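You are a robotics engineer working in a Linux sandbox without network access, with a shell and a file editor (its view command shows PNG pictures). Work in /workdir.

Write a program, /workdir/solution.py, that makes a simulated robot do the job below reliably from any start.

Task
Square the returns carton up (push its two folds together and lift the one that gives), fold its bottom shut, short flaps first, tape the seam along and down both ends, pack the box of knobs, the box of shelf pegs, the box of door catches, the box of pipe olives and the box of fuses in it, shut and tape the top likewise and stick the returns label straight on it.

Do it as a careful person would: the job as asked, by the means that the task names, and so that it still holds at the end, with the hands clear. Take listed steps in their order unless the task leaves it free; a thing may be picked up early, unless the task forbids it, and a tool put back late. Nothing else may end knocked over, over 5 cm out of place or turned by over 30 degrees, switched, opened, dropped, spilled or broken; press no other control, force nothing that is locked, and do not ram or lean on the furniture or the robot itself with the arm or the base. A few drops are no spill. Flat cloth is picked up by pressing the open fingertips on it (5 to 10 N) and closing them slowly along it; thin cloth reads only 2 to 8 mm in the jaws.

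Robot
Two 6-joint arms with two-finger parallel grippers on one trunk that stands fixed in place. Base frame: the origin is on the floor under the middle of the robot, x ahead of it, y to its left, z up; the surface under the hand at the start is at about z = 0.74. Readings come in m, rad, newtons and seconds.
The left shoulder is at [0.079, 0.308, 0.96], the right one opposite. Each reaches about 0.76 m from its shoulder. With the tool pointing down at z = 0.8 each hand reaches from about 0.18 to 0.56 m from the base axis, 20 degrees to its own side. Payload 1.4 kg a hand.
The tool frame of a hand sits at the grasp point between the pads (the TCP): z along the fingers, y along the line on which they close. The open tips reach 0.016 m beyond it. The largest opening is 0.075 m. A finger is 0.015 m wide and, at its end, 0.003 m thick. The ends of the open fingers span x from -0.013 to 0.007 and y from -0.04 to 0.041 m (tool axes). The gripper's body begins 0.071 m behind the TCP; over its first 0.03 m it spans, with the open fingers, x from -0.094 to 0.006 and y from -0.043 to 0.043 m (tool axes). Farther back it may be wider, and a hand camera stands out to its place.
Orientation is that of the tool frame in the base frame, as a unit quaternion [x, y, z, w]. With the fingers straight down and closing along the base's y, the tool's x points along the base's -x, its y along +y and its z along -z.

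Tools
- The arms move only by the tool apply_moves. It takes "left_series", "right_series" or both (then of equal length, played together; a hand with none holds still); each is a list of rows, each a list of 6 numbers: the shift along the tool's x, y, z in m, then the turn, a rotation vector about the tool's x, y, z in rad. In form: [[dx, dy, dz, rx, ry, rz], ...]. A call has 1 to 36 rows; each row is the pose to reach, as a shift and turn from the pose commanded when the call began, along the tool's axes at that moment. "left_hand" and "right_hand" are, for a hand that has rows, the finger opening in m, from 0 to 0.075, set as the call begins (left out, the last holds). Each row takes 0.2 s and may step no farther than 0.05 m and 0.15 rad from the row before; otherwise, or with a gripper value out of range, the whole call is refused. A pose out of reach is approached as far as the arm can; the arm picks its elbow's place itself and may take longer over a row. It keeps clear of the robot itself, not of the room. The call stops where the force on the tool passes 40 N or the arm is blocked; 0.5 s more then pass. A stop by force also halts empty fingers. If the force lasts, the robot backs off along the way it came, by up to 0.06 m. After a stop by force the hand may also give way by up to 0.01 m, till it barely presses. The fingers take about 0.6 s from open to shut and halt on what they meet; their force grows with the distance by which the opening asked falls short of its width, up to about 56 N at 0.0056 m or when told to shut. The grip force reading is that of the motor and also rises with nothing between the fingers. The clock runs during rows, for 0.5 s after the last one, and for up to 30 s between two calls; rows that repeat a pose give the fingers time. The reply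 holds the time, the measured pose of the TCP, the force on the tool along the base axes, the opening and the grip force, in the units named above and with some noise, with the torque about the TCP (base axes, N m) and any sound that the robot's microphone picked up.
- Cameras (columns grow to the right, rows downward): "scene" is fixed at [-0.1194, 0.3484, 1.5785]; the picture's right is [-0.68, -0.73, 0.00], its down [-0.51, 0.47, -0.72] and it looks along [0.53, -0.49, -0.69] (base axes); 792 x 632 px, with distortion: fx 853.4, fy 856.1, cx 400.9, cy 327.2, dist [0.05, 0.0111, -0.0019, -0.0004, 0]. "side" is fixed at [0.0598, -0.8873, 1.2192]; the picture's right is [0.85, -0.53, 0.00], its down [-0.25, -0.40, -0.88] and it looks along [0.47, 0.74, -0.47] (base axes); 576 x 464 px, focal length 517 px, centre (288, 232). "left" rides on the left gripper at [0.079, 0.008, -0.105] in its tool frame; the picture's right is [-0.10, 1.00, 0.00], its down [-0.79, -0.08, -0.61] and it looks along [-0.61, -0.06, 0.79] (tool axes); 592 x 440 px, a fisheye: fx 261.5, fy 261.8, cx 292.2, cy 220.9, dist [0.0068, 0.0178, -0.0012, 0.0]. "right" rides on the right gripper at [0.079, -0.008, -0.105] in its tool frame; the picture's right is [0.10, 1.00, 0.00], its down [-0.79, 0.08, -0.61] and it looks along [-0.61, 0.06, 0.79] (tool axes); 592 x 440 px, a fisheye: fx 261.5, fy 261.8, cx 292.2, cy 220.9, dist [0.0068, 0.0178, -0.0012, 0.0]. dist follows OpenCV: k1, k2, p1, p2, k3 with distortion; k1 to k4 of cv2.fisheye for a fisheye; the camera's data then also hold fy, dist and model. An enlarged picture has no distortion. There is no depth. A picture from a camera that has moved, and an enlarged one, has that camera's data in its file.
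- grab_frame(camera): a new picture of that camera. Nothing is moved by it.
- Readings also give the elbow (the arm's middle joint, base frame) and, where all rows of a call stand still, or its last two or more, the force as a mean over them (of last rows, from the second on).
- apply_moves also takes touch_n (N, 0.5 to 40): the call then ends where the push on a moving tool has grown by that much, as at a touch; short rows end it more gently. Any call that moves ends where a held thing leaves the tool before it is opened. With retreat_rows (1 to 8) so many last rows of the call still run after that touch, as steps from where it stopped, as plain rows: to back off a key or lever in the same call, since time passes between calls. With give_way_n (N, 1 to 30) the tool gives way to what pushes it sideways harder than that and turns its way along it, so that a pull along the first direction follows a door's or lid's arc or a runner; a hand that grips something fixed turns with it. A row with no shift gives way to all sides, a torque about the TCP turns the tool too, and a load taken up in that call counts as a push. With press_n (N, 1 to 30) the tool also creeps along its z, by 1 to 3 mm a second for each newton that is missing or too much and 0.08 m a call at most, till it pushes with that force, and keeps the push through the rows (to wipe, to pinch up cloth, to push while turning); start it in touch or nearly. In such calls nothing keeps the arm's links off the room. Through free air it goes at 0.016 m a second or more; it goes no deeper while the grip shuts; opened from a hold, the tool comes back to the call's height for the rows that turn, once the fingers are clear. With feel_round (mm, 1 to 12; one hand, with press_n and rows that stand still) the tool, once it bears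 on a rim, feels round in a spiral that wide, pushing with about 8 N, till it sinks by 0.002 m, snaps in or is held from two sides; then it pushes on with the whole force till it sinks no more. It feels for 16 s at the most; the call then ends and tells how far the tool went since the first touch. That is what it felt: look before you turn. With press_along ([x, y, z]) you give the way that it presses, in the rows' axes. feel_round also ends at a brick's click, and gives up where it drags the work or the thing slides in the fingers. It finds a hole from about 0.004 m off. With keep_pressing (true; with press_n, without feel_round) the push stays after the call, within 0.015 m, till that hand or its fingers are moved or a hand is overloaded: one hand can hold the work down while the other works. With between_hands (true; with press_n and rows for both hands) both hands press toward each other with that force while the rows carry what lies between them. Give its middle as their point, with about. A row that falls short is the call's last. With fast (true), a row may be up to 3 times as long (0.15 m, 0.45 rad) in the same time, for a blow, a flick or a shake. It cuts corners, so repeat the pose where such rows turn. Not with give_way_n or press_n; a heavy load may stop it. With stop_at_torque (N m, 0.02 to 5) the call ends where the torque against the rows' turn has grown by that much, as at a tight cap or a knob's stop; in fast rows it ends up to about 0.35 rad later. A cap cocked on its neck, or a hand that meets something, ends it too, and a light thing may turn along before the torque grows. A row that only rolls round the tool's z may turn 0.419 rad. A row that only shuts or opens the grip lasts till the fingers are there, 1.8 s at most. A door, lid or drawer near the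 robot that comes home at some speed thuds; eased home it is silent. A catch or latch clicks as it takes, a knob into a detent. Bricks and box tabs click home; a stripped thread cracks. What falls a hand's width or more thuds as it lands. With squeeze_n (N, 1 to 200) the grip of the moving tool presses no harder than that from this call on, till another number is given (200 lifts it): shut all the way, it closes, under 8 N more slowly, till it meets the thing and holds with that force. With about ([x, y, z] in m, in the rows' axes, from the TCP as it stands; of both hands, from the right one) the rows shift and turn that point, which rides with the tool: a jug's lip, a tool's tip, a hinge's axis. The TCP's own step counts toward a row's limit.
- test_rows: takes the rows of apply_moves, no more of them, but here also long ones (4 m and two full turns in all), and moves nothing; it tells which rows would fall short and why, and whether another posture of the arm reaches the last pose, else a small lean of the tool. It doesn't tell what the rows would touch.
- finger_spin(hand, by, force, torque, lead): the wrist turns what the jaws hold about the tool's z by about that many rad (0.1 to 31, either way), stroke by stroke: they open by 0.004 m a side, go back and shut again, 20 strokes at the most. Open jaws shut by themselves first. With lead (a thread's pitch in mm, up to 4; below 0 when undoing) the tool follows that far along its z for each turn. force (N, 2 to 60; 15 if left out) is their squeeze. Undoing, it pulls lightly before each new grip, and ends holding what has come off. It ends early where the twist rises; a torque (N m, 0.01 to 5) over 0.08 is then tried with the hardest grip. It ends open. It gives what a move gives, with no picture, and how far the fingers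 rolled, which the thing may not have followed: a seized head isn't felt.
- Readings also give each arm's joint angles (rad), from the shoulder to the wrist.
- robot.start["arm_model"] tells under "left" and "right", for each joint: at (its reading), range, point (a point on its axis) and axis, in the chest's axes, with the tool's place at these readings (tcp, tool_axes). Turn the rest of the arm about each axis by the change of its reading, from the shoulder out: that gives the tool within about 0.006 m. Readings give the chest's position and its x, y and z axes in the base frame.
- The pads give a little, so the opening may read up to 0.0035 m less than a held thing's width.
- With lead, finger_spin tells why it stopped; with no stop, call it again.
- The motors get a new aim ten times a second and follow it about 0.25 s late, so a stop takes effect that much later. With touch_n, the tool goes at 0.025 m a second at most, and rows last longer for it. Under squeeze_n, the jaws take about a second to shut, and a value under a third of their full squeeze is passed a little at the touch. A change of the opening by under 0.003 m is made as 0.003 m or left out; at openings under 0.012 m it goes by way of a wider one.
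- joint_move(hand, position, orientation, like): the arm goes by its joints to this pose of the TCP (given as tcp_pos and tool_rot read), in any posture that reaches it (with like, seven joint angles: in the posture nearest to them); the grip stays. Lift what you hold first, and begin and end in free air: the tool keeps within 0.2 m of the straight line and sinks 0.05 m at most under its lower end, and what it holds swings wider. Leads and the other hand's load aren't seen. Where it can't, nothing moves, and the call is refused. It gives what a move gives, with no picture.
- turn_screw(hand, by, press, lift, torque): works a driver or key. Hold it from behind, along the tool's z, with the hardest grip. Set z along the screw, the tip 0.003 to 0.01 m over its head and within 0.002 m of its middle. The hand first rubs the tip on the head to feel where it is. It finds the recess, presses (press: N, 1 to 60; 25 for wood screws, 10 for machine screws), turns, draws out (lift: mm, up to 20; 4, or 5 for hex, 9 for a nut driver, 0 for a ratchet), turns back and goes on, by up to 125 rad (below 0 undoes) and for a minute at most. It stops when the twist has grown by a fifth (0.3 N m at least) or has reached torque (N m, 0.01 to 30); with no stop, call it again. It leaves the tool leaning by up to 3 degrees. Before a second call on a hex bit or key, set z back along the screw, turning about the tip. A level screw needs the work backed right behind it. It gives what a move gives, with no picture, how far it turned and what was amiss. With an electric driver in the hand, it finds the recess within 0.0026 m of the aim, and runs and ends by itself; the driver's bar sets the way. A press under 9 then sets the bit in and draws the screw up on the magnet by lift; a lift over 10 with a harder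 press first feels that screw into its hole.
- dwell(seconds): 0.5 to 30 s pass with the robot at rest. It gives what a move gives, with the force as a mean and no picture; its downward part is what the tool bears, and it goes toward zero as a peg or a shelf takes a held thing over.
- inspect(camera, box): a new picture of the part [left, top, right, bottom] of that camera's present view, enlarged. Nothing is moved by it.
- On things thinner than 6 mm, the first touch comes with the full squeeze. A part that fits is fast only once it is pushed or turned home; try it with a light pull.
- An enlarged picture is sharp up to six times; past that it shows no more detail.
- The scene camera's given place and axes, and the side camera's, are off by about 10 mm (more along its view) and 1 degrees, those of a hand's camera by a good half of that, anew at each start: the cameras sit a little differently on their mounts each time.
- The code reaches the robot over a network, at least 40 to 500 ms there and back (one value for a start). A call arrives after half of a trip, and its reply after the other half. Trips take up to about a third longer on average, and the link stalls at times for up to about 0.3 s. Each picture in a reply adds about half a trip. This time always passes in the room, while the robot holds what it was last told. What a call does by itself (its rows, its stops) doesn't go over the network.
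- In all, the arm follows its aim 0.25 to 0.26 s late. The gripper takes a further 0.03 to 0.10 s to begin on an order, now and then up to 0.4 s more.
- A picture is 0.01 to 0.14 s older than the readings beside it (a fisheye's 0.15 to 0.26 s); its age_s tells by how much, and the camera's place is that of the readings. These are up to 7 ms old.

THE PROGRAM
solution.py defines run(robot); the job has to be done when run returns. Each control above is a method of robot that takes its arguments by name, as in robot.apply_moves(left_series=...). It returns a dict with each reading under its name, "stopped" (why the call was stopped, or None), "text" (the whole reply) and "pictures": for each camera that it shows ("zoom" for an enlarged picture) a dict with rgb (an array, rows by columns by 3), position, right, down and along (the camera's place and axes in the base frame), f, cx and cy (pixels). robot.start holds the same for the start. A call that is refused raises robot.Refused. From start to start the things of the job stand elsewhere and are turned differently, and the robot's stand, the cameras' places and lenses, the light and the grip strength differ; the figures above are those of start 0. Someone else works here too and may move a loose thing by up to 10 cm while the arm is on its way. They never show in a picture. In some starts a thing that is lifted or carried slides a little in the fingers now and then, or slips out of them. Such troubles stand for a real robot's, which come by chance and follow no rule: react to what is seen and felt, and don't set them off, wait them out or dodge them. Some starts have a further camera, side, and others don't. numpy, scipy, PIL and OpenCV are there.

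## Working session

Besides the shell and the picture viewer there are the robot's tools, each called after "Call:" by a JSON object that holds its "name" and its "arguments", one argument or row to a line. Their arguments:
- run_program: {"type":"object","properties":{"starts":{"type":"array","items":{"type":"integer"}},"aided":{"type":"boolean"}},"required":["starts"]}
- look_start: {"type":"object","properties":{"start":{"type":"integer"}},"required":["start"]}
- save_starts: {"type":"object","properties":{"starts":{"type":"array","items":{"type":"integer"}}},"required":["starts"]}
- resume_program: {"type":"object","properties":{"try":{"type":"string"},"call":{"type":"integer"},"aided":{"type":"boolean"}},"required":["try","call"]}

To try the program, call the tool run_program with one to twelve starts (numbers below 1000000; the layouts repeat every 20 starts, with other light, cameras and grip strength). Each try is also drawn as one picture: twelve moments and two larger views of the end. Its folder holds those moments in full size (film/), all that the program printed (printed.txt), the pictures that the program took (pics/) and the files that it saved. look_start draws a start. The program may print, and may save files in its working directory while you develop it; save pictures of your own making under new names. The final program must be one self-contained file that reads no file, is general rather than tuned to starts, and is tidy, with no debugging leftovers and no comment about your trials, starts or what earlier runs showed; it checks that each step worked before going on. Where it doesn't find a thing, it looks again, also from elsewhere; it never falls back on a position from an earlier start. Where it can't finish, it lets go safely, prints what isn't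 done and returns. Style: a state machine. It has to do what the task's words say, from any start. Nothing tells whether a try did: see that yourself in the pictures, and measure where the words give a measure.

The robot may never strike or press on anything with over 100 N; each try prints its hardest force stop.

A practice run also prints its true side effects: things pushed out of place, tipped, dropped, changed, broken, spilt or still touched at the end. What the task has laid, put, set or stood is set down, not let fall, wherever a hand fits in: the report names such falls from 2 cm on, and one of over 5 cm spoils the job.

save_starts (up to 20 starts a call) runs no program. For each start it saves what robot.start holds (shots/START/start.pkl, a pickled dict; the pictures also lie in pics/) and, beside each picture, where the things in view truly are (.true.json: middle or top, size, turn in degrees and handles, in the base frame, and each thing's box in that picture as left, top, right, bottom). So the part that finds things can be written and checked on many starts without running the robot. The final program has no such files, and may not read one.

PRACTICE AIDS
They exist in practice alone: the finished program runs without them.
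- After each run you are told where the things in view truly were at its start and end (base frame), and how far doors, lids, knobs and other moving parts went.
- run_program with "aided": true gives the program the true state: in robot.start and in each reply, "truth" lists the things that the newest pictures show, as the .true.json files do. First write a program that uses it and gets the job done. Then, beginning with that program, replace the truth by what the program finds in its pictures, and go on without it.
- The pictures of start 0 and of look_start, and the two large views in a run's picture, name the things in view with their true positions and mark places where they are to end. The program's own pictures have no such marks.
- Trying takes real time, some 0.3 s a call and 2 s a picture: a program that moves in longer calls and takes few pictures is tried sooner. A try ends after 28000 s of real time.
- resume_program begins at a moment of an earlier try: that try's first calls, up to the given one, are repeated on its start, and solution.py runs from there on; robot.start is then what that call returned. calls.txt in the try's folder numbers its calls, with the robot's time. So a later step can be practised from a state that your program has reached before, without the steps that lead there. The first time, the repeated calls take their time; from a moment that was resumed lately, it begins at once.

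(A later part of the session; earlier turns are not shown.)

View /workdir/runs/077_start302/film.png

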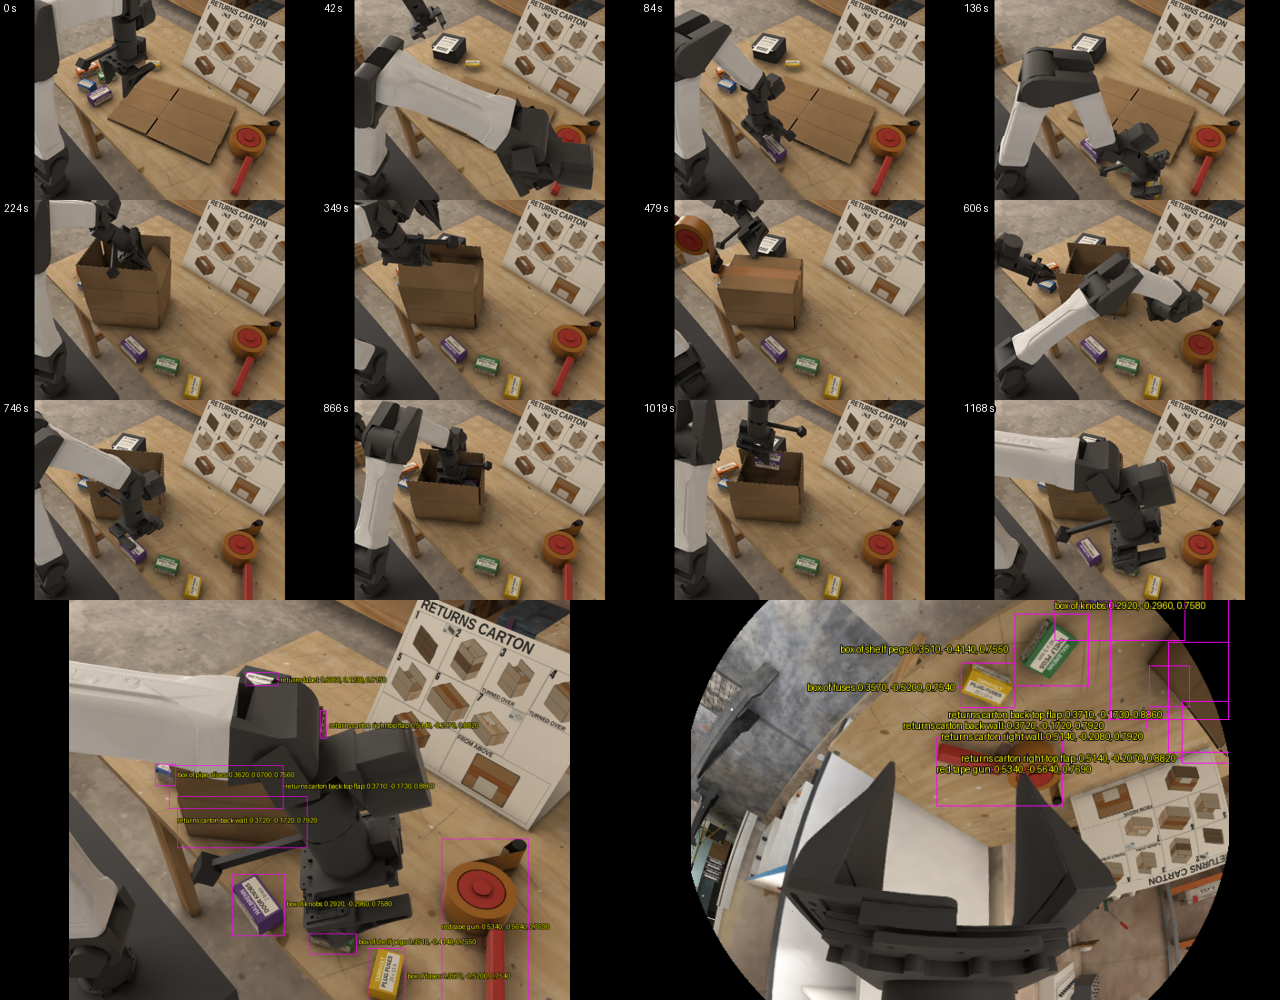

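View /workdir/runs/077_start331/film.png

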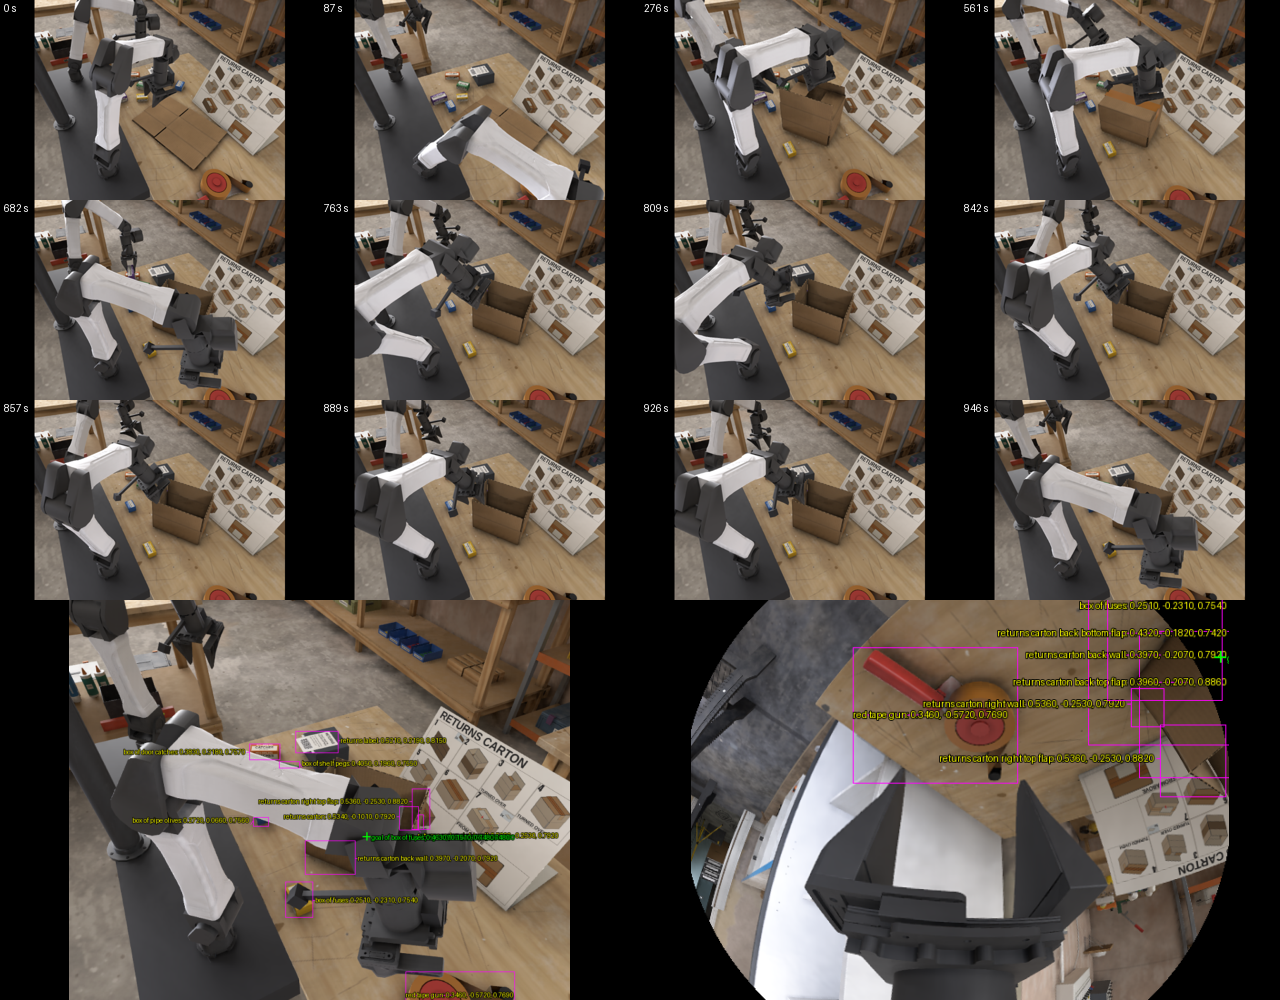

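```bash
cd /workdir; df -h . | tail -1; ls runs/077_start331 runs/077_start331/pics | head -30; for d in runs/077_*; do echo $d $(ls $d/pics | grep -c side.png) $(ls $d/pics | wc -l); done; head -30 runs/077_start331/calls.txt | cut -c1-220; cat src/m_job.py
```

```text
/dev/vda        252G  9.7G   72G  12% /
runs/077_start331:
calls.txt
film
film.png
pics
printed.txt
solution.py

runs/077_start331/pics:
000_left.json
000_left.png
000_right.json
000_right.png
000_scene.json
000_scene.png
000_side.json
000_side.png
001_scene.json
001_scene.png
006_left.json
006_left.png
007_right.json
007_right.png
014_left.json
014_left.png
015_right.json
015_right.png
023_left.json
023_left.png
024_right.json
runs/077_start300 2 644
runs/077_start301 2 722
runs/077_start302 8 704
runs/077_start303 2 634
runs/077_start304 2 632
runs/077_start305 2 636
runs/077_start326 5 772
runs/077_start327 2 620
runs/077_start328 2 624
runs/077_start329 4 690
runs/077_start330 2 636
runs/077_start331 45 698
1 0.2 s grab_frame
2 1.7 s test_rows
3 5.1 s apply_moves
4 6.3 s dwell
5 6.6 s grab_frame
6 7.2 s grab_frame
7 7.7 s test_rows
8 12.2 s apply_moves
9 12.5 s test_rows
10 15.3 s apply_moves
11 16.6 s dwell
12 16.8 s grab_frame
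13 17.2 s grab_frame
14 17.8 s test_rows
15 22.4 s apply_moves
16 22.7 s test_rows
17 24.9 s apply_moves
18 26.1 s dwell
19 26.4 s grab_frame
20 26.8 s grab_frame
21 27.3 s test_rows
22 28.5 s apply_moves
23 29.7 s dwell
24 30.0 s grab_frame
25 30.4 s grab_frame
26 30.9 s test_rows
27 34.9 s apply_moves
28 36.1 s dwell
29 36.4 s grab_frame
30 36.8 s grab_frame


# ----------------------------------------------------------------------------
# The job.
# ----------------------------------------------------------------------------
class State(enum.IntEnum):
    (SURVEY, CLEAR, SQUARE, STAND, BOTTOM_SHORT, BOTTOM_LONG, BOTTOM_TAPE, TURN, PACK,
     TOP_SHORT, TOP_LONG, TOP_TAPE, STOW, PEEL, LAY, PRESS, DONE) = range(17)


AIMS = ("find the things", "make room for the carton", "square the carton up", "stand it on end",
        "fold the bottom's short flaps", "fold the bottom's long flaps", "tape the bottom", "turn the carton over",
        "pack the boxes", "fold the top's short flaps", "fold the top's long flaps", "tape the top",
        "put the tape gun back", "peel the label off", "lay it on the carton", "press it on")
TRIES = 8


class Job(Labelling):
    """Each state's step returns the state to go to, or None for the next one. A step that meets trouble is
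    backed out of and tried again from what is seen then."""

    def __init__(self, robot):
        super().__init__(robot)
        self.mishaps = Trouble, robot.Refused, ValueError, LookupError
        self.state = State.SURVEY
        self.tries = dict.fromkeys(State, 0)
        self.packed, self.taped = {}, None
        self.label_is, self.label_plan = "fed", None

    @property
    def site(self):
        return self.top_site if self.state >= State.TURN else self.bottom_site

    def steps(self):
        return {State.SURVEY: self.survey, State.CLEAR: self.clear, State.SQUARE: self.square, State.STAND: self.stand,
                State.BOTTOM_SHORT: self.fold_short, State.BOTTOM_LONG: self.fold_long, State.BOTTOM_TAPE: self.seal,
                State.TURN: self.turn, State.PACK: self.pack_next,
                State.TOP_SHORT: self.fold_short, State.TOP_LONG: self.fold_long, State.TOP_TAPE: self.seal,
                State.STOW: self.stow_gun, State.PEEL: self.peel_label, State.LAY: self.lay_label, State.PRESS: self.press_label}

    def run(self):
        troubled = False
        while self.state is not State.DONE:
            if self.checkpoint(): return  # DEV
            try:
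                self.state = self.fall_back() if troubled else self.steps()[self.state]() or State(self.state + 1)
                troubled = False
            except self.mishaps as trouble:
                print(f"While trying to {AIMS[self.state]}: {trouble}.")
                note("!!! TROUBLE", self.state.name, trouble, *([] if isinstance(trouble, Trouble) else [__import__("traceback").format_exc()]))  # DEV
                self.tries[self.state] += 1
                self.back_off()
                if self.tries[self.state] >= TRIES:
                    return self.give_up()
                troubled = True
        self.checkpoint()  # DEV
        print("The carton is packed, taped and labelled.")

    def fall_back(self):
        """Looks at the carton after some trouble, and gives the state that suits it."""
        self.set_down()
        if self.state is not State.SURVEY:
            self.eyes.loosen(carton_doubt(0.008, 0.06, 0.04, dict.fromkeys(range(4), 0.1)))
            self.stand_back()
            self.watch(sure=0.8)
        if self.state in (State.SQUARE, State.STAND) and not self.on_end() and self.carton.corner < rad(78):
            return State.CLEAR if self.carton.corner < rad(45) else State.SQUARE
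        if self.state in (State.STAND, State.BOTTOM_SHORT, State.BOTTOM_LONG):
            return max(self.state, State.BOTTOM_SHORT) if self.on_end() else State.STAND
        if self.state in (State.BOTTOM_TAPE, State.TOP_TAPE) and self.least(LONG) < 38:
            return State(self.state - 1)
        if self.state >= State.PEEL:
            return {"fed": State.PEEL, "held": State.LAY, "laid": State.PRESS}[self.label_is]
        return self.state

    def clear(self):
        self.bottom_site, self.top_site = self.choose_site(BOTTOM_SITES, 0.16), self.choose_site(TOP_SITES, 0.1)
        self.make_room(self.keep_out() + self.berth(), open_carton(self.top_site))

    def seal(self):
        if self.taped is not self.state:
            self.tape()
        if not self.check_tape():
            self.taped = None
            if self.tries[self.state] < 2:
                raise Trouble("the tape has gaps")
            print("The tape may still have gaps.")

    def turn(self):
        if self.least(LONG) > 70:
            self.eyes.expect(self.carton.folded(range(4), SHUT).upended(), carton_doubt(0.003, 0.015))
        if not self.on_end():
            self.turn_over()
        if not self.on_end():
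            raise Trouble("the carton isn't upright")

    def pack_next(self):
        waiting = [name for name in BOXES if name not in self.packed]
        if waiting:
            self.centre()
            if not self.over_carton(waiting[0]) and self.out_of_reach(waiting[0]):
                self.draw_off(waiting[0])
            self.pack(waiting[0])
            if waiting[0] not in self.packed:
                raise Trouble(f"the {waiting[0]} isn't in the carton")
            self.tries[self.state] = 0
            return State.PACK

    def back_off(self):
        """Takes the load off both hands and sets down what they hold."""
        for step in (self.ease_off, self.set_down):
            try:
                step()
            except self.mishaps as trouble:
                note("!!! in recovery", step.__name__, trouble)  # DEV
                print(f"While backing off: {trouble}.")

    def give_up(self):
        with contextlib.suppress(*self.mishaps):
            self.travel(PARKED)
        print("Not done:", "; ".join(AIMS[self.state:]) + ".")

    def ease_off(self):
        self.move({hand: arm.now for hand, arm in self.arms.items()})
        empty = [hand for hand in HANDS if hand not in self.holding and not (hand == "left" and self.label_is == "held")]
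        self.grip({hand: max(self.arms[hand].width, 0.03) for hand in empty if self.arms[hand].width > 0.0009} or {"left": self.arms["left"].width})
        self.retreat([hand for hand, arm in self.arms.items() if gaps_of(arm.balls(), self.blocks()) < 0.02])

    def set_down(self):
        """Puts back what is still between the fingers, and looks for what isn't."""
        for hand, (name, grip, width) in list(self.holding.items()):
            arm = self.arms[hand]
            self.grip({hand: 0}, hold=5)
            if arm.width > 0.012:
                self.holding[hand] = name, grip, arm.width
                self.put(hand, self.things[name].T, min(OPEN, width + 0.028))
            else:
                del self.holding[hand]
                arm.let_go()
                self.things[name] = self.things[name].placed(level(arm.now @ inv(grip), origin(self.things[name].T)[2]))
                self.find(name)


def run(robot):
    Job(robot).run()
```

```bash
cd /workdir; cat src/i_boxes.py
```

```text
# ----------------------------------------------------------------------------
# The small boxes: out of the way first, into the carton later.
# ----------------------------------------------------------------------------
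ANY_LEAN, UPRIGHT = rad([0, 15, 28, 37, 44, 50, 55]), rad([0, 6, 12])
BITE = 0.018

# Three boxes go side by side and two on top of them, all in the middle of the carton, where the short
# flaps don't reach. For each: its place across the carton, the box under it, and the hand's lean off the wall.
STOWAGE = {"knobs": (0.051, None, rad(12)), "shelf pegs": (-0.003, None, 0.0), "door catches": (-0.054, None, rad(-13)),
           "pipe olives": (0.044, "knobs", rad(7)), "fuses": (-0.046, "door catches", rad(-8))}


def box_grips(box, leans, lengthwise=False, skews=(0,), stretch=(0,)):
    """Tool poses in a box's frame, the skews that they are taken with, and the opening for them.
    A stretched grip takes the box nearer to its top and to the end that faces the hand."""
    yaw, lean, roll, skew, stretch = choices(vec(0, math.pi) + lengthwise * SHUT, leans, (0, math.pi), skews, stretch)
    keep = (((lean > 0) | (roll == 0)) & ((lean > 0.7) | (stretch == 0)))[:, 0]
    corner = (box.size[int(lengthwise)] * np.cos(skew) - box.size[1 - lengthwise] * np.abs(np.sin(skew))) / 2
    back = np.minimum(stretch, 1) * (corner - 0.011) + 0.015 * np.maximum(stretch - 1, 0)
    p = times(box.size[2] / 2 - BITE + 0.006 * np.minimum(stretch, 1) + TIP[2] * np.cos(lean), Z) - times(back, heading(yaw))
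    return pose(p, aimed(yaw, lean, roll))[keep], skew[keep], min(OPEN, box.size[1 - lengthwise] + 0.026)


def lean_of(T):
    return np.arccos(np.clip(-T[..., 2, 2], -1, 1))


class Boxing(Surveying):
    def rate_grips(self, hand, name, poses, opening, but=(), solid=()):
        """How well a hand can come down on a box in each of some poses."""
        return self.rate(hand, chained(hovering(poses, 0.06), poses), opening, ("table", name, *but),
                         [*solid, *self.load()], touched=self.room["table"])

    def ways_to_pick(self, hand, name, leans, plain=False):
        """The best few ways for a hand to take a box, as (score, grip, opening, skew)."""
        box, ways = self.things[name], []
        for lengthwise in (False, True)[:1 if plain or box.size[0] > 0.066 else 2]:
            grips, skews, opening = box_grips(box, leans, lengthwise, rad([0, -12, 12] + [-24, 24] * (not lengthwise)),
                                              np.linspace(0, 2, 5))
            room = self.rate_grips(hand, name, box.T @ pose(R=rot(Z, skews)) @ grips, opening)
            cost = lean_of(grips) + 3 * np.abs(skews) + 3 * lengthwise + 60 * norm(origin(grips)[..., :2])
            score = np.minimum(room, 0.012) - 0.003 * cost[:, 0] + self.whim(len(room))
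            ways += [(score[k], grips[k, 0], opening, skews[k, 0]) for k in np.flatnonzero(room > 0.001)]
        return sorted(ways, key=lambda way: -way[0])

    def out_of_reach(self, name):
        return not any(self.ways_to_pick(hand, name, ANY_LEAN) for hand in HANDS)

    def reach_of(self, hand, name, places, leans, **room):
        """How well a hand could take a box from each of some places."""
        grips, _, opening = box_grips(self.things[name], leans)
        poses = (places[:, None, None] @ grips).reshape(-1, 1, 4, 4)
        return self.rate_grips(hand, name, poses, opening, **room).reshape(len(places), len(grips)).max(1)

    def spots(self, name, margin, but, also=()):
        """Free places on the table for a box."""
        box, ((front, _), (right, left)) = self.things[name], self.table
        x, y, yaw = choices(np.arange(front + 0.03, 0.7, 0.02), np.arange(max(right + 0.06, -0.86), left, 0.02), rad(np.arange(0, 180, 30)))
        places = lying(x, y, origin(box.T)[2], yaw)[:, 0]
        gun = [(T, half + 0.04) for T, half in self.room[GUN]]
        places = places[self.room_at(box, places, but, [*also, *gun]) > margin]
        return np.random.default_rng(0).permutation(places)[:900]

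    def ranks(self, name, places, **room):
        """For a box at each of some places: 3 if the right hand can take it upright, 2 if it can by leaning,
        1 if only the left hand can, else 0."""
        ranks = np.zeros(len(places))
        for rank, hand, leans in ((3, "right", UPRIGHT[:2]), (2, "right", ANY_LEAN[1:]), (1, "left", ANY_LEAN)):
            left = np.flatnonzero(ranks == 0)
            ranks[left[self.reach_of(hand, name, places[left], leans, **room) > 0.006]] = rank
        return ranks

    def plan_shuttle(self, name, places, worth):
        """The best way to take a box to one of some places with one hand, as (score, hand, way, place)."""
        places, worth = places[worth > 0], worth[worth > 0] - 0.01 * gap(places[worth > 0], self.things[name].T)[0]
        places, worth = np.concatenate([places, places @ pose(R=rot(Z, math.pi))]), np.tile(worth, 2)
        plans = [(-1, None, None, None)]
        for hand in HANDS * bool(len(places)):
            for way in self.ways_to_pick(hand, name, ANY_LEAN)[:8]:
                room = self.rate_grips(hand, name, (places @ way[1])[:, None], way[2])
                score = np.where(room > 0.003, 3 * way[0] + np.minimum(room, 0.015) + worth + 0.2, -1)
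                plans.append((score.max(), hand, way, places[np.argmax(score)]))
        return max(plans, key=lambda plan: plan[0])

    def shuttle(self, name, plan):
        _, hand, (_, grip, opening, skew), place = plan
        note(f"  shuttle {name} by {hand} lean {deg(lean_of(grip)):.0f} skew {deg(skew):.0f} to", origin(place).round(3), deg(yaw_of(axis(place, 0))).round())  # DEV
        self.pick(hand, name, grip, opening, skew)
        self.put(hand, place, opening)

    def sweep(self, name):
        """Pushes a box that neither hand can take toward one of the shoulders, with the flat of the closed fingers."""
        box, plans = self.things[name], []
        turn, lean, side, far = (v[:, 0] for v in choices(rad(np.arange(-30, 31, 10)), rad([45, 52, 59, 65]), (1, -1), (0.03, 0.06, 0.09)))
        for hand in HANDS:
            yaw = yaw_of(origin(box.T) - SHOULDER[hand]) + turn
            push = times(side, heading(yaw + SHUT))
            places = shifted(box.T @ pose(R=rot(Z, wrap(yaw - yaw_of(axis(box.T, 0)), SHUT))), times(far, push))
            R, ahead = axes(aimed(yaw, lean)[..., 2], x=push), 0.012 * heading(yaw) + (0.013 - box.size[2] / 2) * Z
            start, end = (tip_at(origin(T) + ahead - times(np.abs(along(inv(T), push)) @ box.size / 2 + off, push), R)
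                          for T, off in ((box.T, 0.02), (places, 0.007)))
            poses = np.stack([raised(start, 0.055), start, end, raised(shifted(end, -0.015 * push), 0.055)], 1)
            room = self.rate(hand, poses, but=("table", name), touched=self.room["table"])
            free = (self.room_at(box, places, [name]) > 0.015) & (self.room_at(box, between(box.T, places, 0.5), [name]) > 0.008)
            near = np.min([norm(origin(places) - shoulder) for shoulder in SHOULDER.values()], 0)
            score = np.where(free & (room > 0.002), 1 - near + 3 * np.minimum(room, 0.008) + self.whim(len(room)), -1)
            plans.append((score.max(), hand, poses[np.argmax(score)], places[np.argmax(score)]))
        _, hand, poses, place = plans[best(np.array([plan[0] for plan in plans]), f"reach the {name}")]
        note("  sweep", name, hand, origin(box.T).round(3), origin(place).round(3), axis(poses[0], 2).round(2))  # DEV
        self.approach(hand, poses, 0)
        if not self.confirm(name, hand):
            raise Moved(f"the {name} isn't where it was thought to be")
        poses = shifted(poses, origin(self.things[name].T) - origin(box.T))
        self.move({hand: poses[:2]}, speed=0.07)
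        self.settle(hand)
        self.move({hand: poses[2]}, speed=0.04, hold=1)
        self.move({hand: poses[3]}, hold=1)
        self.enter(name, box.placed(place))
        self.confirm(name, hand)

    def loose_boxes(self):
        return [name for name in BOXES if name in self.room]

    def make_room(self, zone, opened, but=()):
        """Moves the boxes out of some blocks, to where they can be taken while the open carton stands as given."""
        def in_the_way(name):
            later = self.ranks(name, self.things[name].T[None], but=["carton", *BOXES], solid=solid)
            return off_blocks(spread(self.room[name]), zone).min() < 0.004 or not later[0]

        solid, stuck = [block(opened.T, LENGTH + 0.04, WIDTH + 0.04, 2 * (HINGE[1] + FLAP))], []
        for _ in range(3 * len(BOXES)):
            waiting = [name for name in self.loose_boxes() if name not in but and in_the_way(name)]
            if not waiting:
                return
            for margin, name in [(margin, name) for margin in (0.028, 0.016, 0.009) for name in waiting]:
                places = self.spots(name, margin, [name], zone)
                ranks = self.ranks(name, places, but=["carton"], solid=solid)
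                plan = self.plan_shuttle(name, places, 0.01 * ranks)
                if plan[0] > 0:
                    self.shuttle(name, plan)
                    break
            else:
                far = [name for name in stuck if name in waiting and self.out_of_reach(name)]
                if far:
                    self.sweep(far[0])
                stuck, zone = waiting, zone + [block(self.things[name].T, 0.28, 0.28, 0.2) for name in waiting]
        raise Trouble(f"there is no way to move the {waiting[0]} aside")

    def slot(self, name):
        """Where a box is to lie, in the carton's frame, with room for a finger between it and its neighbour."""
        (across, under, _), size = STOWAGE[name], self.things[name].size
        beside = [origin(T)[1] - (self.things[other].size[1] + size[1]) / 2 - 0.009
                  for other, T in self.packed.items() if not under and STOWAGE[other][0] > across]
        floor = BOARD / 2 - HINGE[0] + (self.things[under].size[2] if under else 0)
        return pose((0, max(min([across, *beside]), across - 0.005), floor + size[2] / 2))

    def load(self):
        """The blocks of the boxes that are in the carton."""
        return [block(self.carton.T @ T, *self.things[name].size) for name, T in self.packed.items()]

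    def lowering(self, name, grip):
        """Rows of tool poses from over the flaps down to a box's place, and how awkward each row is."""
        size, slot = self.things[name].size, self.slot(name)
        across, lean = origin(slot)[1], STOWAGE[name][2]
        half, pitch, outward = choices((0, math.pi), rad(np.linspace(-12, 12, 7)), rad([0, 8, 15]))
        sink = vec(0, 0.27, 0.55, 0.8, 1)
        lift = (size[1] * abs(math.sin(lean)) + size[0] * np.abs(np.sin(pitch))) / 2
        top = HINGE[1] + FLAP + size[2] / 2 + 0.022
        p = vec(0, np.interp(sink, (0, 0.55, 1), (0.3, 0.6, 1)) * across, top + sink * (origin(slot)[2] + lift - top))
        leans = lean * np.interp(sink, (0, 0.55, 1), (0, 0.45, 1)) + outward * np.interp(sink, (0, 0.55), (1, 0))
        return self.carton.T @ pose(p, rot(X, leans) @ rot(Y, pitch) @ rot(Z, half)) @ grip, (np.abs(pitch) + 0.2 * outward)[:, 0]

    def plan_packing(self, name, ways):
        """The best of some ways to take a box such that the right hand can set it in the carton, or None."""
        plans = []
        for way in ways[:16]:
            poses, awkward = self.lowering(name, way[1])
            room = self.rate("right", poses, self.things[name].size[1], gripped=self.carton.blocks(), but=["carton"])
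            score = np.where(room > -0.008, way[0] + np.minimum(room, 0.005) - 0.03 * awkward + 0.1, -1)
            plans.append((score.max(), way, int(np.argmax(score)), room[np.argmax(score)]))
        plan = max(plans, key=lambda plan: plan[0], default=(-1,))
        note("  packing", name, round(plan[0], 4), plan[2:])  # DEV
        return plan[1:3] if plan[0] > 0 else None

    def relay(self, name):
        """Brings a box to where the right hand can take it upright, or at least take it at all."""
        places = self.spots(name, 0.025, [name], [(T, half + 0.02) for T, half in self.room["carton"]])
        ranks = self.ranks(name, places)
        near = norm(origin(places) - SHOULDER["right"])
        within_reach = bool(self.ways_to_pick("right", name, ANY_LEAN))
        plan = self.plan_shuttle(name, places, (ranks > 1 + within_reach) * (0.03 * ranks - 0.05 * np.abs(near - 0.46)))
        if plan[0] > 0:
            self.shuttle(name, plan)
        else:
            self.make_room([block(self.things[name].T, 0.28, 0.28, 0.2)], self.carton, [name])
            if self.out_of_reach(name):
                self.sweep(name)

    def pack(self, name):
        """Sets one box in its place in the carton."""
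        for relays in range(4):
            plan = self.plan_packing(name, self.ways_to_pick("right", name, UPRIGHT, plain=True))
            lies = inv(self.carton.T) @ self.things[name].T
            if self.over_carton(name) and (plan is None or gap(lies, self.slot(name))[0] < 0.015):
                del self.room[name]
                self.packed[name] = lies
                return
            if plan is not None:
                break
            if relays == 3:
                raise Trouble(f"the right hand can't pack the {name}")
            self.relay(name)
        (_, grip, opening, skew), k = plan
        self.pick("right", name, grip, opening, skew)
        grip = self.holding["right"][1]
        self.approach("right", self.lowering(name, grip)[0][k], margin=0.018)
        self.confirm_carton()
        self.check_hold("right")
        poses, width = self.lowering(name, grip)[0][k], self.things[name].size[1]
        self.move({"right": chained(poses[:-1], between(poses[-2], poses[-1], 0.35))})
        self.settle("right")
        self.move({"right": raised(poses[-1], -0.003)}, speed=0.04, hold=1)
        short = origin(self.arms["right"].now)[2] - origin(poses[-1])[2]
        note(f"  {name} short by {short:.4f}")  # DEV
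        if short > 0.016:
            self.move({"right": poses[::-1]})
            raise Trouble(f"the {name} has met something in the carton")
        if short > 0.003:
            self.move({"right": Path(poses[[-1] * 3], times(vec(-4, -4, -1), Z))}, speed=0.04)
        self.release("right", self.carton.T @ self.slot(name), width + 0.007)
        del self.room[name]
        self.packed[name] = self.slot(name)
        self.move({"right": chained(backed(poses[-1], 0.025), poses[-3::-1])})
        self.check_packed(name)

    def look_inside(self, box):
        """A view of the place in the carton where a box should lie, and what may hide it there."""
        self.face("right", corners(box.blocks())[1::2], Z, 0.97)
        return [self.eyes.take("right")], [*self.carton.blocks(), *self.load()]

    def check_packed(self, name):
        """Sees how a box has come to lie in the carton."""
        box = self.things[name].placed(self.carton.T @ self.packed.pop(name))
        views, hiding = self.look_inside(box)
        fit = self.eyes.refine(box, views, doubt(0.005, 0.08, 0.003, 0.03), hiding, starts=(16, 1))
        self.show(f"packed {name}", views, fit)  # DEV
        self.packed[name] = inv(self.carton.T) @ (fit.thing.T if fit.share > 0.4 else box.T)
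        if fit.share < 0.15:
            self.find(name)

    def over_carton(self, name, margin=0.0):
        x, y, _ = at(inv(self.carton.T), origin(self.things[name].T))
        return max(abs(x) - LENGTH / 2, abs(y) - WIDTH / 2) < margin

    def find(self, name):
        """A box that isn't seen, and was last over the open carton, has gone into it."""
        try:
            super().find(name)
            self.packed.pop(name, None)
        except Trouble:
            if name not in BOXES or self.state is not State.PACK or not self.over_carton(name, 0.03):
                raise
            del self.room[name]
            self.packed.setdefault(name, self.slot(name))
```

```bash
cd /workdir; awk '$2>650 && $2<740' runs/077_start331/calls.txt | tr '\n' ';' | sed 's/ s / /g'; echo; ls runs/077_start331/pics | grep png | tr '\n' ' ' | tail -c 2600; ls runs/077_start331/film; cat rv.py | head -60
```

```text
496 652.2 apply_moves;497 652.4 inspect;498 652.8 inspect;499 653.2 grab_frame;500 653.7 test_rows;501 658.7 apply_moves;502 659.0 test_rows;503 661.5 apply_moves;504 661.8 test_rows;505 665.4 apply_moves;506 665.6 grab_frame;507 666.1 grab_frame;508 666.5 grab_frame;509 668.2 test_rows;510 669.3 apply_moves;511 669.6 grab_frame;512 670.0 grab_frame;513 670.4 grab_frame;514 671.8 test_rows;515 673.1 apply_moves;516 673.4 grab_frame;517 673.8 grab_frame;518 674.2 grab_frame;519 676.0 test_rows;520 677.3 apply_moves;521 677.6 grab_frame;522 677.9 grab_frame;523 678.3 grab_frame;524 680.5 test_rows;525 681.9 apply_moves;526 682.2 grab_frame;527 682.6 grab_frame;528 683.0 grab_frame;529 685.5 apply_moves;530 686.9 apply_moves;531 687.2 test_rows;532 691.2 apply_moves;533 691.4 inspect;534 691.8 inspect;535 692.2 grab_frame;536 692.6 grab_frame;537 693.2 test_rows;538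 696.8 apply_moves;539 697.1 test_rows;540 701.3 apply_moves;541 701.6 inspect;542 702.0 inspect;543 702.4 grab_frame;544 702.9 test_rows;545 708.0 apply_moves;546 708.3 test_rows;547 711.1 apply_moves;548 711.3 test_rows;549 714.3 apply_moves;550 714.6 grab_frame;551 715.0 grab_frame;552 715.3 grab_frame;553 717.0 test_rows;554 718.4 apply_moves;555 718.6 grab_frame;556 719.0 grab_frame;557 719.4 grab_frame;558 721.8 test_rows;559 723.2 apply_moves;560 723.5 grab_frame;561 723.9 grab_frame;562 724.2 grab_frame;563 726.2 test_rows;564 727.4 apply_moves;565 727.6 grab_frame;566 728.0 grab_frame;567 728.4 grab_frame;568 731.1 test_rows;569 732.9 apply_moves;570 733.1 grab_frame;571 733.5 grab_frame;572 733.9 grab_frame;573 736.9 test_rows;574 739.9 apply_moves;
zoom.png 443_zoom.png 444_left.png 469_zoom.png 470_zoom.png 471_right.png 477_zoom.png 478_zoom.png 479_left.png 480_right.png 483_right.png 486_right.png 489_left.png 492_zoom.png 493_zoom.png 494_left.png 495_right.png 512_zoom.png 513_zoom.png 514_left.png 515_right.png 520_zoom.png 521_zoom.png 522_left.png 535_zoom.png 536_zoom.png 537_left.png 538_right.png 545_zoom.png 546_zoom.png 547_right.png 555_scene.png 556_side.png 557_left.png 560_scene.png 561_side.png 562_left.png 565_scene.png 566_side.png 567_left.png 570_scene.png 571_side.png 572_left.png 575_scene.png 576_side.png 577_left.png 582_zoom.png 583_zoom.png 584_left.png 585_right.png 590_zoom.png 591_zoom.png 592_right.png 599_scene.png 600_side.png 601_left.png 604_scene.png 605_side.png 606_left.png 609_scene.png 610_side.png 611_left.png 614_scene.png 615_side.png 616_left.png 619_scene.png 620_side.png 621_left.png 624_scene.png 625_side.png 626_left.png 631_zoom.png 632_zoom.png 633_left.png 634_right.png 637_zoom.png 638_zoom.png 639_left.png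 642_scene.png 643_side.png 644_left.png 647_scene.png 648_side.png 649_left.png 652_scene.png 653_side.png 654_left.png 657_scene.png 658_side.png 659_left.png 662_scene.png 663_side.png 664_left.png 667_scene.png 668_side.png 669_left.png 676_zoom.png 677_zoom.png 678_left.png 679_right.png 682_zoom.png 683_zoom.png 684_left.png 687_scene.png 688_side.png 689_left.png 692_scene.png 693_side.png 694_left.png 697_scene.png 698_side.png 699_left.png 702_scene.png 703_side.png 704_left.png 707_scene.png 708_side.png 709_left.png 712_scene.png 713_side.png 714_left.png 721_zoom.png 722_zoom.png 723_left.png 724_right.png 727_zoom.png 728_zoom.png 729_left.png 732_scene.png 733_side.png 734_left.png 737_scene.png 738_side.png 739_left.png 742_scene.png 743_side.png 744_left.png 747_scene.png 748_side.png 749_left.png 752_scene.png 753_side.png 754_left.png 757_scene.png 758_side.png 759_left.png 766_zoom.png 767_zoom.png 768_left.png 769_right.png 772_zoom.png 773_zoom.png 774_left.png 777_scene.png 778_side.png 779_left.png 782_scene.png 783_side.png 784_left.png 787_scene.png 788_side.png 789_left.png 792_scene.png 793_side.png 794_left.png 797_scene.png 798_side.png 799_left.png 802_scene.png 803_side.png 804_left.png 811_zoom.png 812_zoom.png 813_left.png 814_right.png 817_zoom.png 818_zoom.png 819_left.png 822_scene.png 823_side.png 824_left.png 827_scene.png 828_side.png 829_left.png 832_scene.png 833_side.png 834_left.png 837_scene.png 838_side.png 839_left.png 842_scene.png 843_side.png 844_left.png 847_scene.png 848_side.png 849_left.png 00_0s.png
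01_87s.png
02_276s.png
03_561s.png
04_682s.png
05_763s.png
06_809s.png
07_842s.png
08_857s.png
09_889s.png
10_926s.png
11_946s.png
"""review helpers: from rv import *; job,views,fit=see('051',5,'0036')"""
import sys,os,glob,pickle
sys.path.insert(0,'/workdir')
exec(''.join(open(f).read() for f in sorted(glob.glob('/workdir/src/*.py'))))
def note(*a): print(*a)
class R0:
    Refused=Exception
def rundir(run,start): return glob.glob(f'/workdir/runs/{run}*_start{start}')[0]
def see(run,start,call,k=0):
    f=sorted(glob.glob(f'{rundir(run,start)}/see/{int(call):04d}_*.pkl'))[k]
    d=pickle.load(open(f,'rb'));job=revive(d['job'],R0());views=unplain(d['views'])
    for v,im in zip(views,d['images']):
        v.rgb=cv2.imdecode(im,1);v.tone=np.log(cv2.GaussianBlur(v.rgb.astype(np.float32),(0,0),0.7)+8)@TONES
        R=pickle.load(open('/workdir/tmp/tones.pkl','rb'))
        v.tone-=v.cast if hasattr(v,'cast') else (R[start,v.camera]['kraft']-KRAFT_TONE)*(0,1,1) if (start,v.camera) in R else 0
    return job,views,unplain(d['fit'])
def cp(run,start,call): return revive(pickle.load(open(glob.glob(f'{rundir(run,start)}/cp_{int(call):04d}_*')[0],'rb'))['job'],R0())
def tile(ims,cols,w=520,out='/workdir/tmp/a.png'):
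    ims=[cv2.resize(i,(w,int(w*ims[0].shape[0]/ims[0].shape[1])),interpolation=cv2.INTER_AREA if i.shape[1]>w else cv2.INTER_CUBIC) for i in ims]
    ims+=[0*ims[0]]*(-len(ims)%cols)
    cv2.imwrite(out,np.vstack([np.hstack(ims[i:i+cols]) for i in range(0,len(ims),cols)])[:,:,::-1])
def mark(im,uv,c=(0,255,0),s=1,o=(0,0),r=2):
    for p in np.reshape(uv,(-1,2)): cv2.circle(im,tuple((((p-o+0.5)*s-0.5)*16).astype(int).tolist()),int(16*r),c,-1,cv2.LINE_AA,4)
def pic(run,start,call):
    d=rundir(run,start);calls=[int(l.split()[0]) for l in open(d+'/calls.txt') if 'grab_frame' in l or 'inspect' in l]
    fs=sorted(glob.glob(d+'/pics/*.png'),key=lambda f:int(os.path.basename(f).split('_')[0]))[-len(calls):]
    return cv2.imread(fs[calls.index(call)])[:,:,::-1].copy()
```

```bash
cd /workdir; cat > tmp/v1.py <<'E'
import cv2,sys,glob,numpy as np
d=glob.glob(f'/workdir/runs/{sys.argv[1]}*_start{sys.argv[2]}')[0]
cols=int(sys.argv[3]);w=int(sys.argv[4])
ims=[]
for n in sys.argv[5:]:
    f=glob.glob(f'{d}/pics/{n}*.png')[0];im=cv2.imread(f);im=cv2.resize(im,(w,int(w*0.75)),interpolation=cv2.INTER_AREA)
    cv2.putText(im,f.split('/')[-1][:-4],(4,16),0,0.55,(0,255,255),2);ims.append(im)
ims+=[0*ims[0]]*(-len(ims)%cols)
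cv2.imwrite('/workdir/tmp/a.png',np.vstack([np.hstack(ims[i:i+cols]) for i in range(0,len(ims),cols)]))
E
awk '$2>590 && $2<668' runs/077_start331/calls.txt | tr '\n' ';' | sed 's/ s / /g'; ./py tmp/v1.py 077 331 4 380 480_ 483_ 486_ 489_ 492_ 494_ 495_ 512_ 513_ 514_ 515_ 520_ 522_ 535_ 537_ 538_; grep -n "def pick" -B2 -A75 src/*.py | cut -d- -f2- | cut -c1-190
```

```text
457 590.7 apply_moves;458 592.9 apply_moves;459 597.0 apply_moves;460 599.8 apply_moves;461 605.3 apply_moves;462 607.8 apply_moves;463 608.2 test_rows;464 610.7 apply_moves;465 611.0 inspect;466 611.4 inspect;467 611.7 grab_frame;468 612.1 grab_frame;469 613.1 test_rows;470 617.9 apply_moves;471 618.1 test_rows;472 619.3 apply_moves;473 619.6 inspect;474 619.9 inspect;475 620.3 grab_frame;476 621.6 apply_moves;477 623.2 apply_moves;478 624.4 apply_moves;479 625.5 apply_moves;480 626.7 apply_moves;481 630.5 apply_moves;482 631.4 apply_moves;483 632.8 apply_moves;484 634.1 apply_moves;485 634.5 test_rows;486 637.0 apply_moves;487 637.3 inspect;488 637.7 inspect;489 638.1 grab_frame;490 638.5 grab_frame;491 639.7 test_rows;492 643.4 apply_moves;493 643.8 test_rows;494 648.3 apply_moves;495 648.6 test_rows;496 652.2 apply_moves;497 652.4 inspect;498 652.8 inspect;499 653.2 grab_frame;500 653.7 test_rows;501 658.7 apply_moves;502 659.0 test_rows;503 661.5 apply_moves;504 661.8 test_rows;505 665.4 apply_moves;506 665.6 grab_frame;507 666.1 grab_frame;508 666.5 grab_frame;288-        del self.room[name]
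289-
src/g_bench.py:290:    def pick(self, hand, name, grip, opening, skew=0.0):
291-        self.grasp(hand, name, grip, opening, skew)
292-        self.move({hand: over(self.arms[hand].goal, 0.05)})
293-        self.check_hold(hand)
294-
295-    def check_hold(self, hand):
296-        name, _, width = self.holding[hand]
297-        if self.arms[hand].width < width - self.things[name].play:
298-            raise Slipped(f"the {name} has slipped in the {hand} hand")
299-
300-    def release(self, hand, place, opening):
301-        """Opens the hand where the thing that it holds has come to rest."""
302-        name = self.holding.pop(hand)[0]
303-        self.arms[hand].let_go()
304-        self.grip({hand: opening})
305-        self.enter(name, self.things[name].placed(place))
306-
307-    def put(self, hand, place, opening):
308-        """Carries what a hand holds to a place on the table and leaves it there."""
309-        T = place @ self.holding[hand][1]
310-        self.approach(hand, chained(over(T, 0.05), T), margin=0.018)
311-        self.check_hold(hand)
312-        self.move({hand: chained(raised(T, 0.02), raised(T, 0.008))})
313-        self.leave(hand, place, opening)
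314-
315-    def leave(self, hand, place, opening):
316-        name, grip, _ = self.holding[hand]
317-        self.move({hand: raised(place @ grip, -0.003)}, speed=0.04)
318-        self.release(hand, place, opening)
319-        self.move({hand: over(place @ grip, vec(0.03, 0.07))}, speed=0.15, hold=1)
320-        self.confirm(name, hand)
321-
322-    def room_at(self, thing, places, but=(), also=()):
323-        """How far a thing would be from everything else at some places; below zero also where it overhangs."""
324-        P = at(places[:, None], spread(thing.placed(pose()).bounds()))
325-        foot, (low, high) = P[:, -25:, :2], np.transpose(self.table)
326-        room = np.minimum(foot - low, high - foot).min((1, 2)) - 0.005
327-        on = room > 0
328-        room[on] = off_blocks(P[on], [*self.blocks((*FIXTURES, *but)), *also]).min(1)
329-        return room
```

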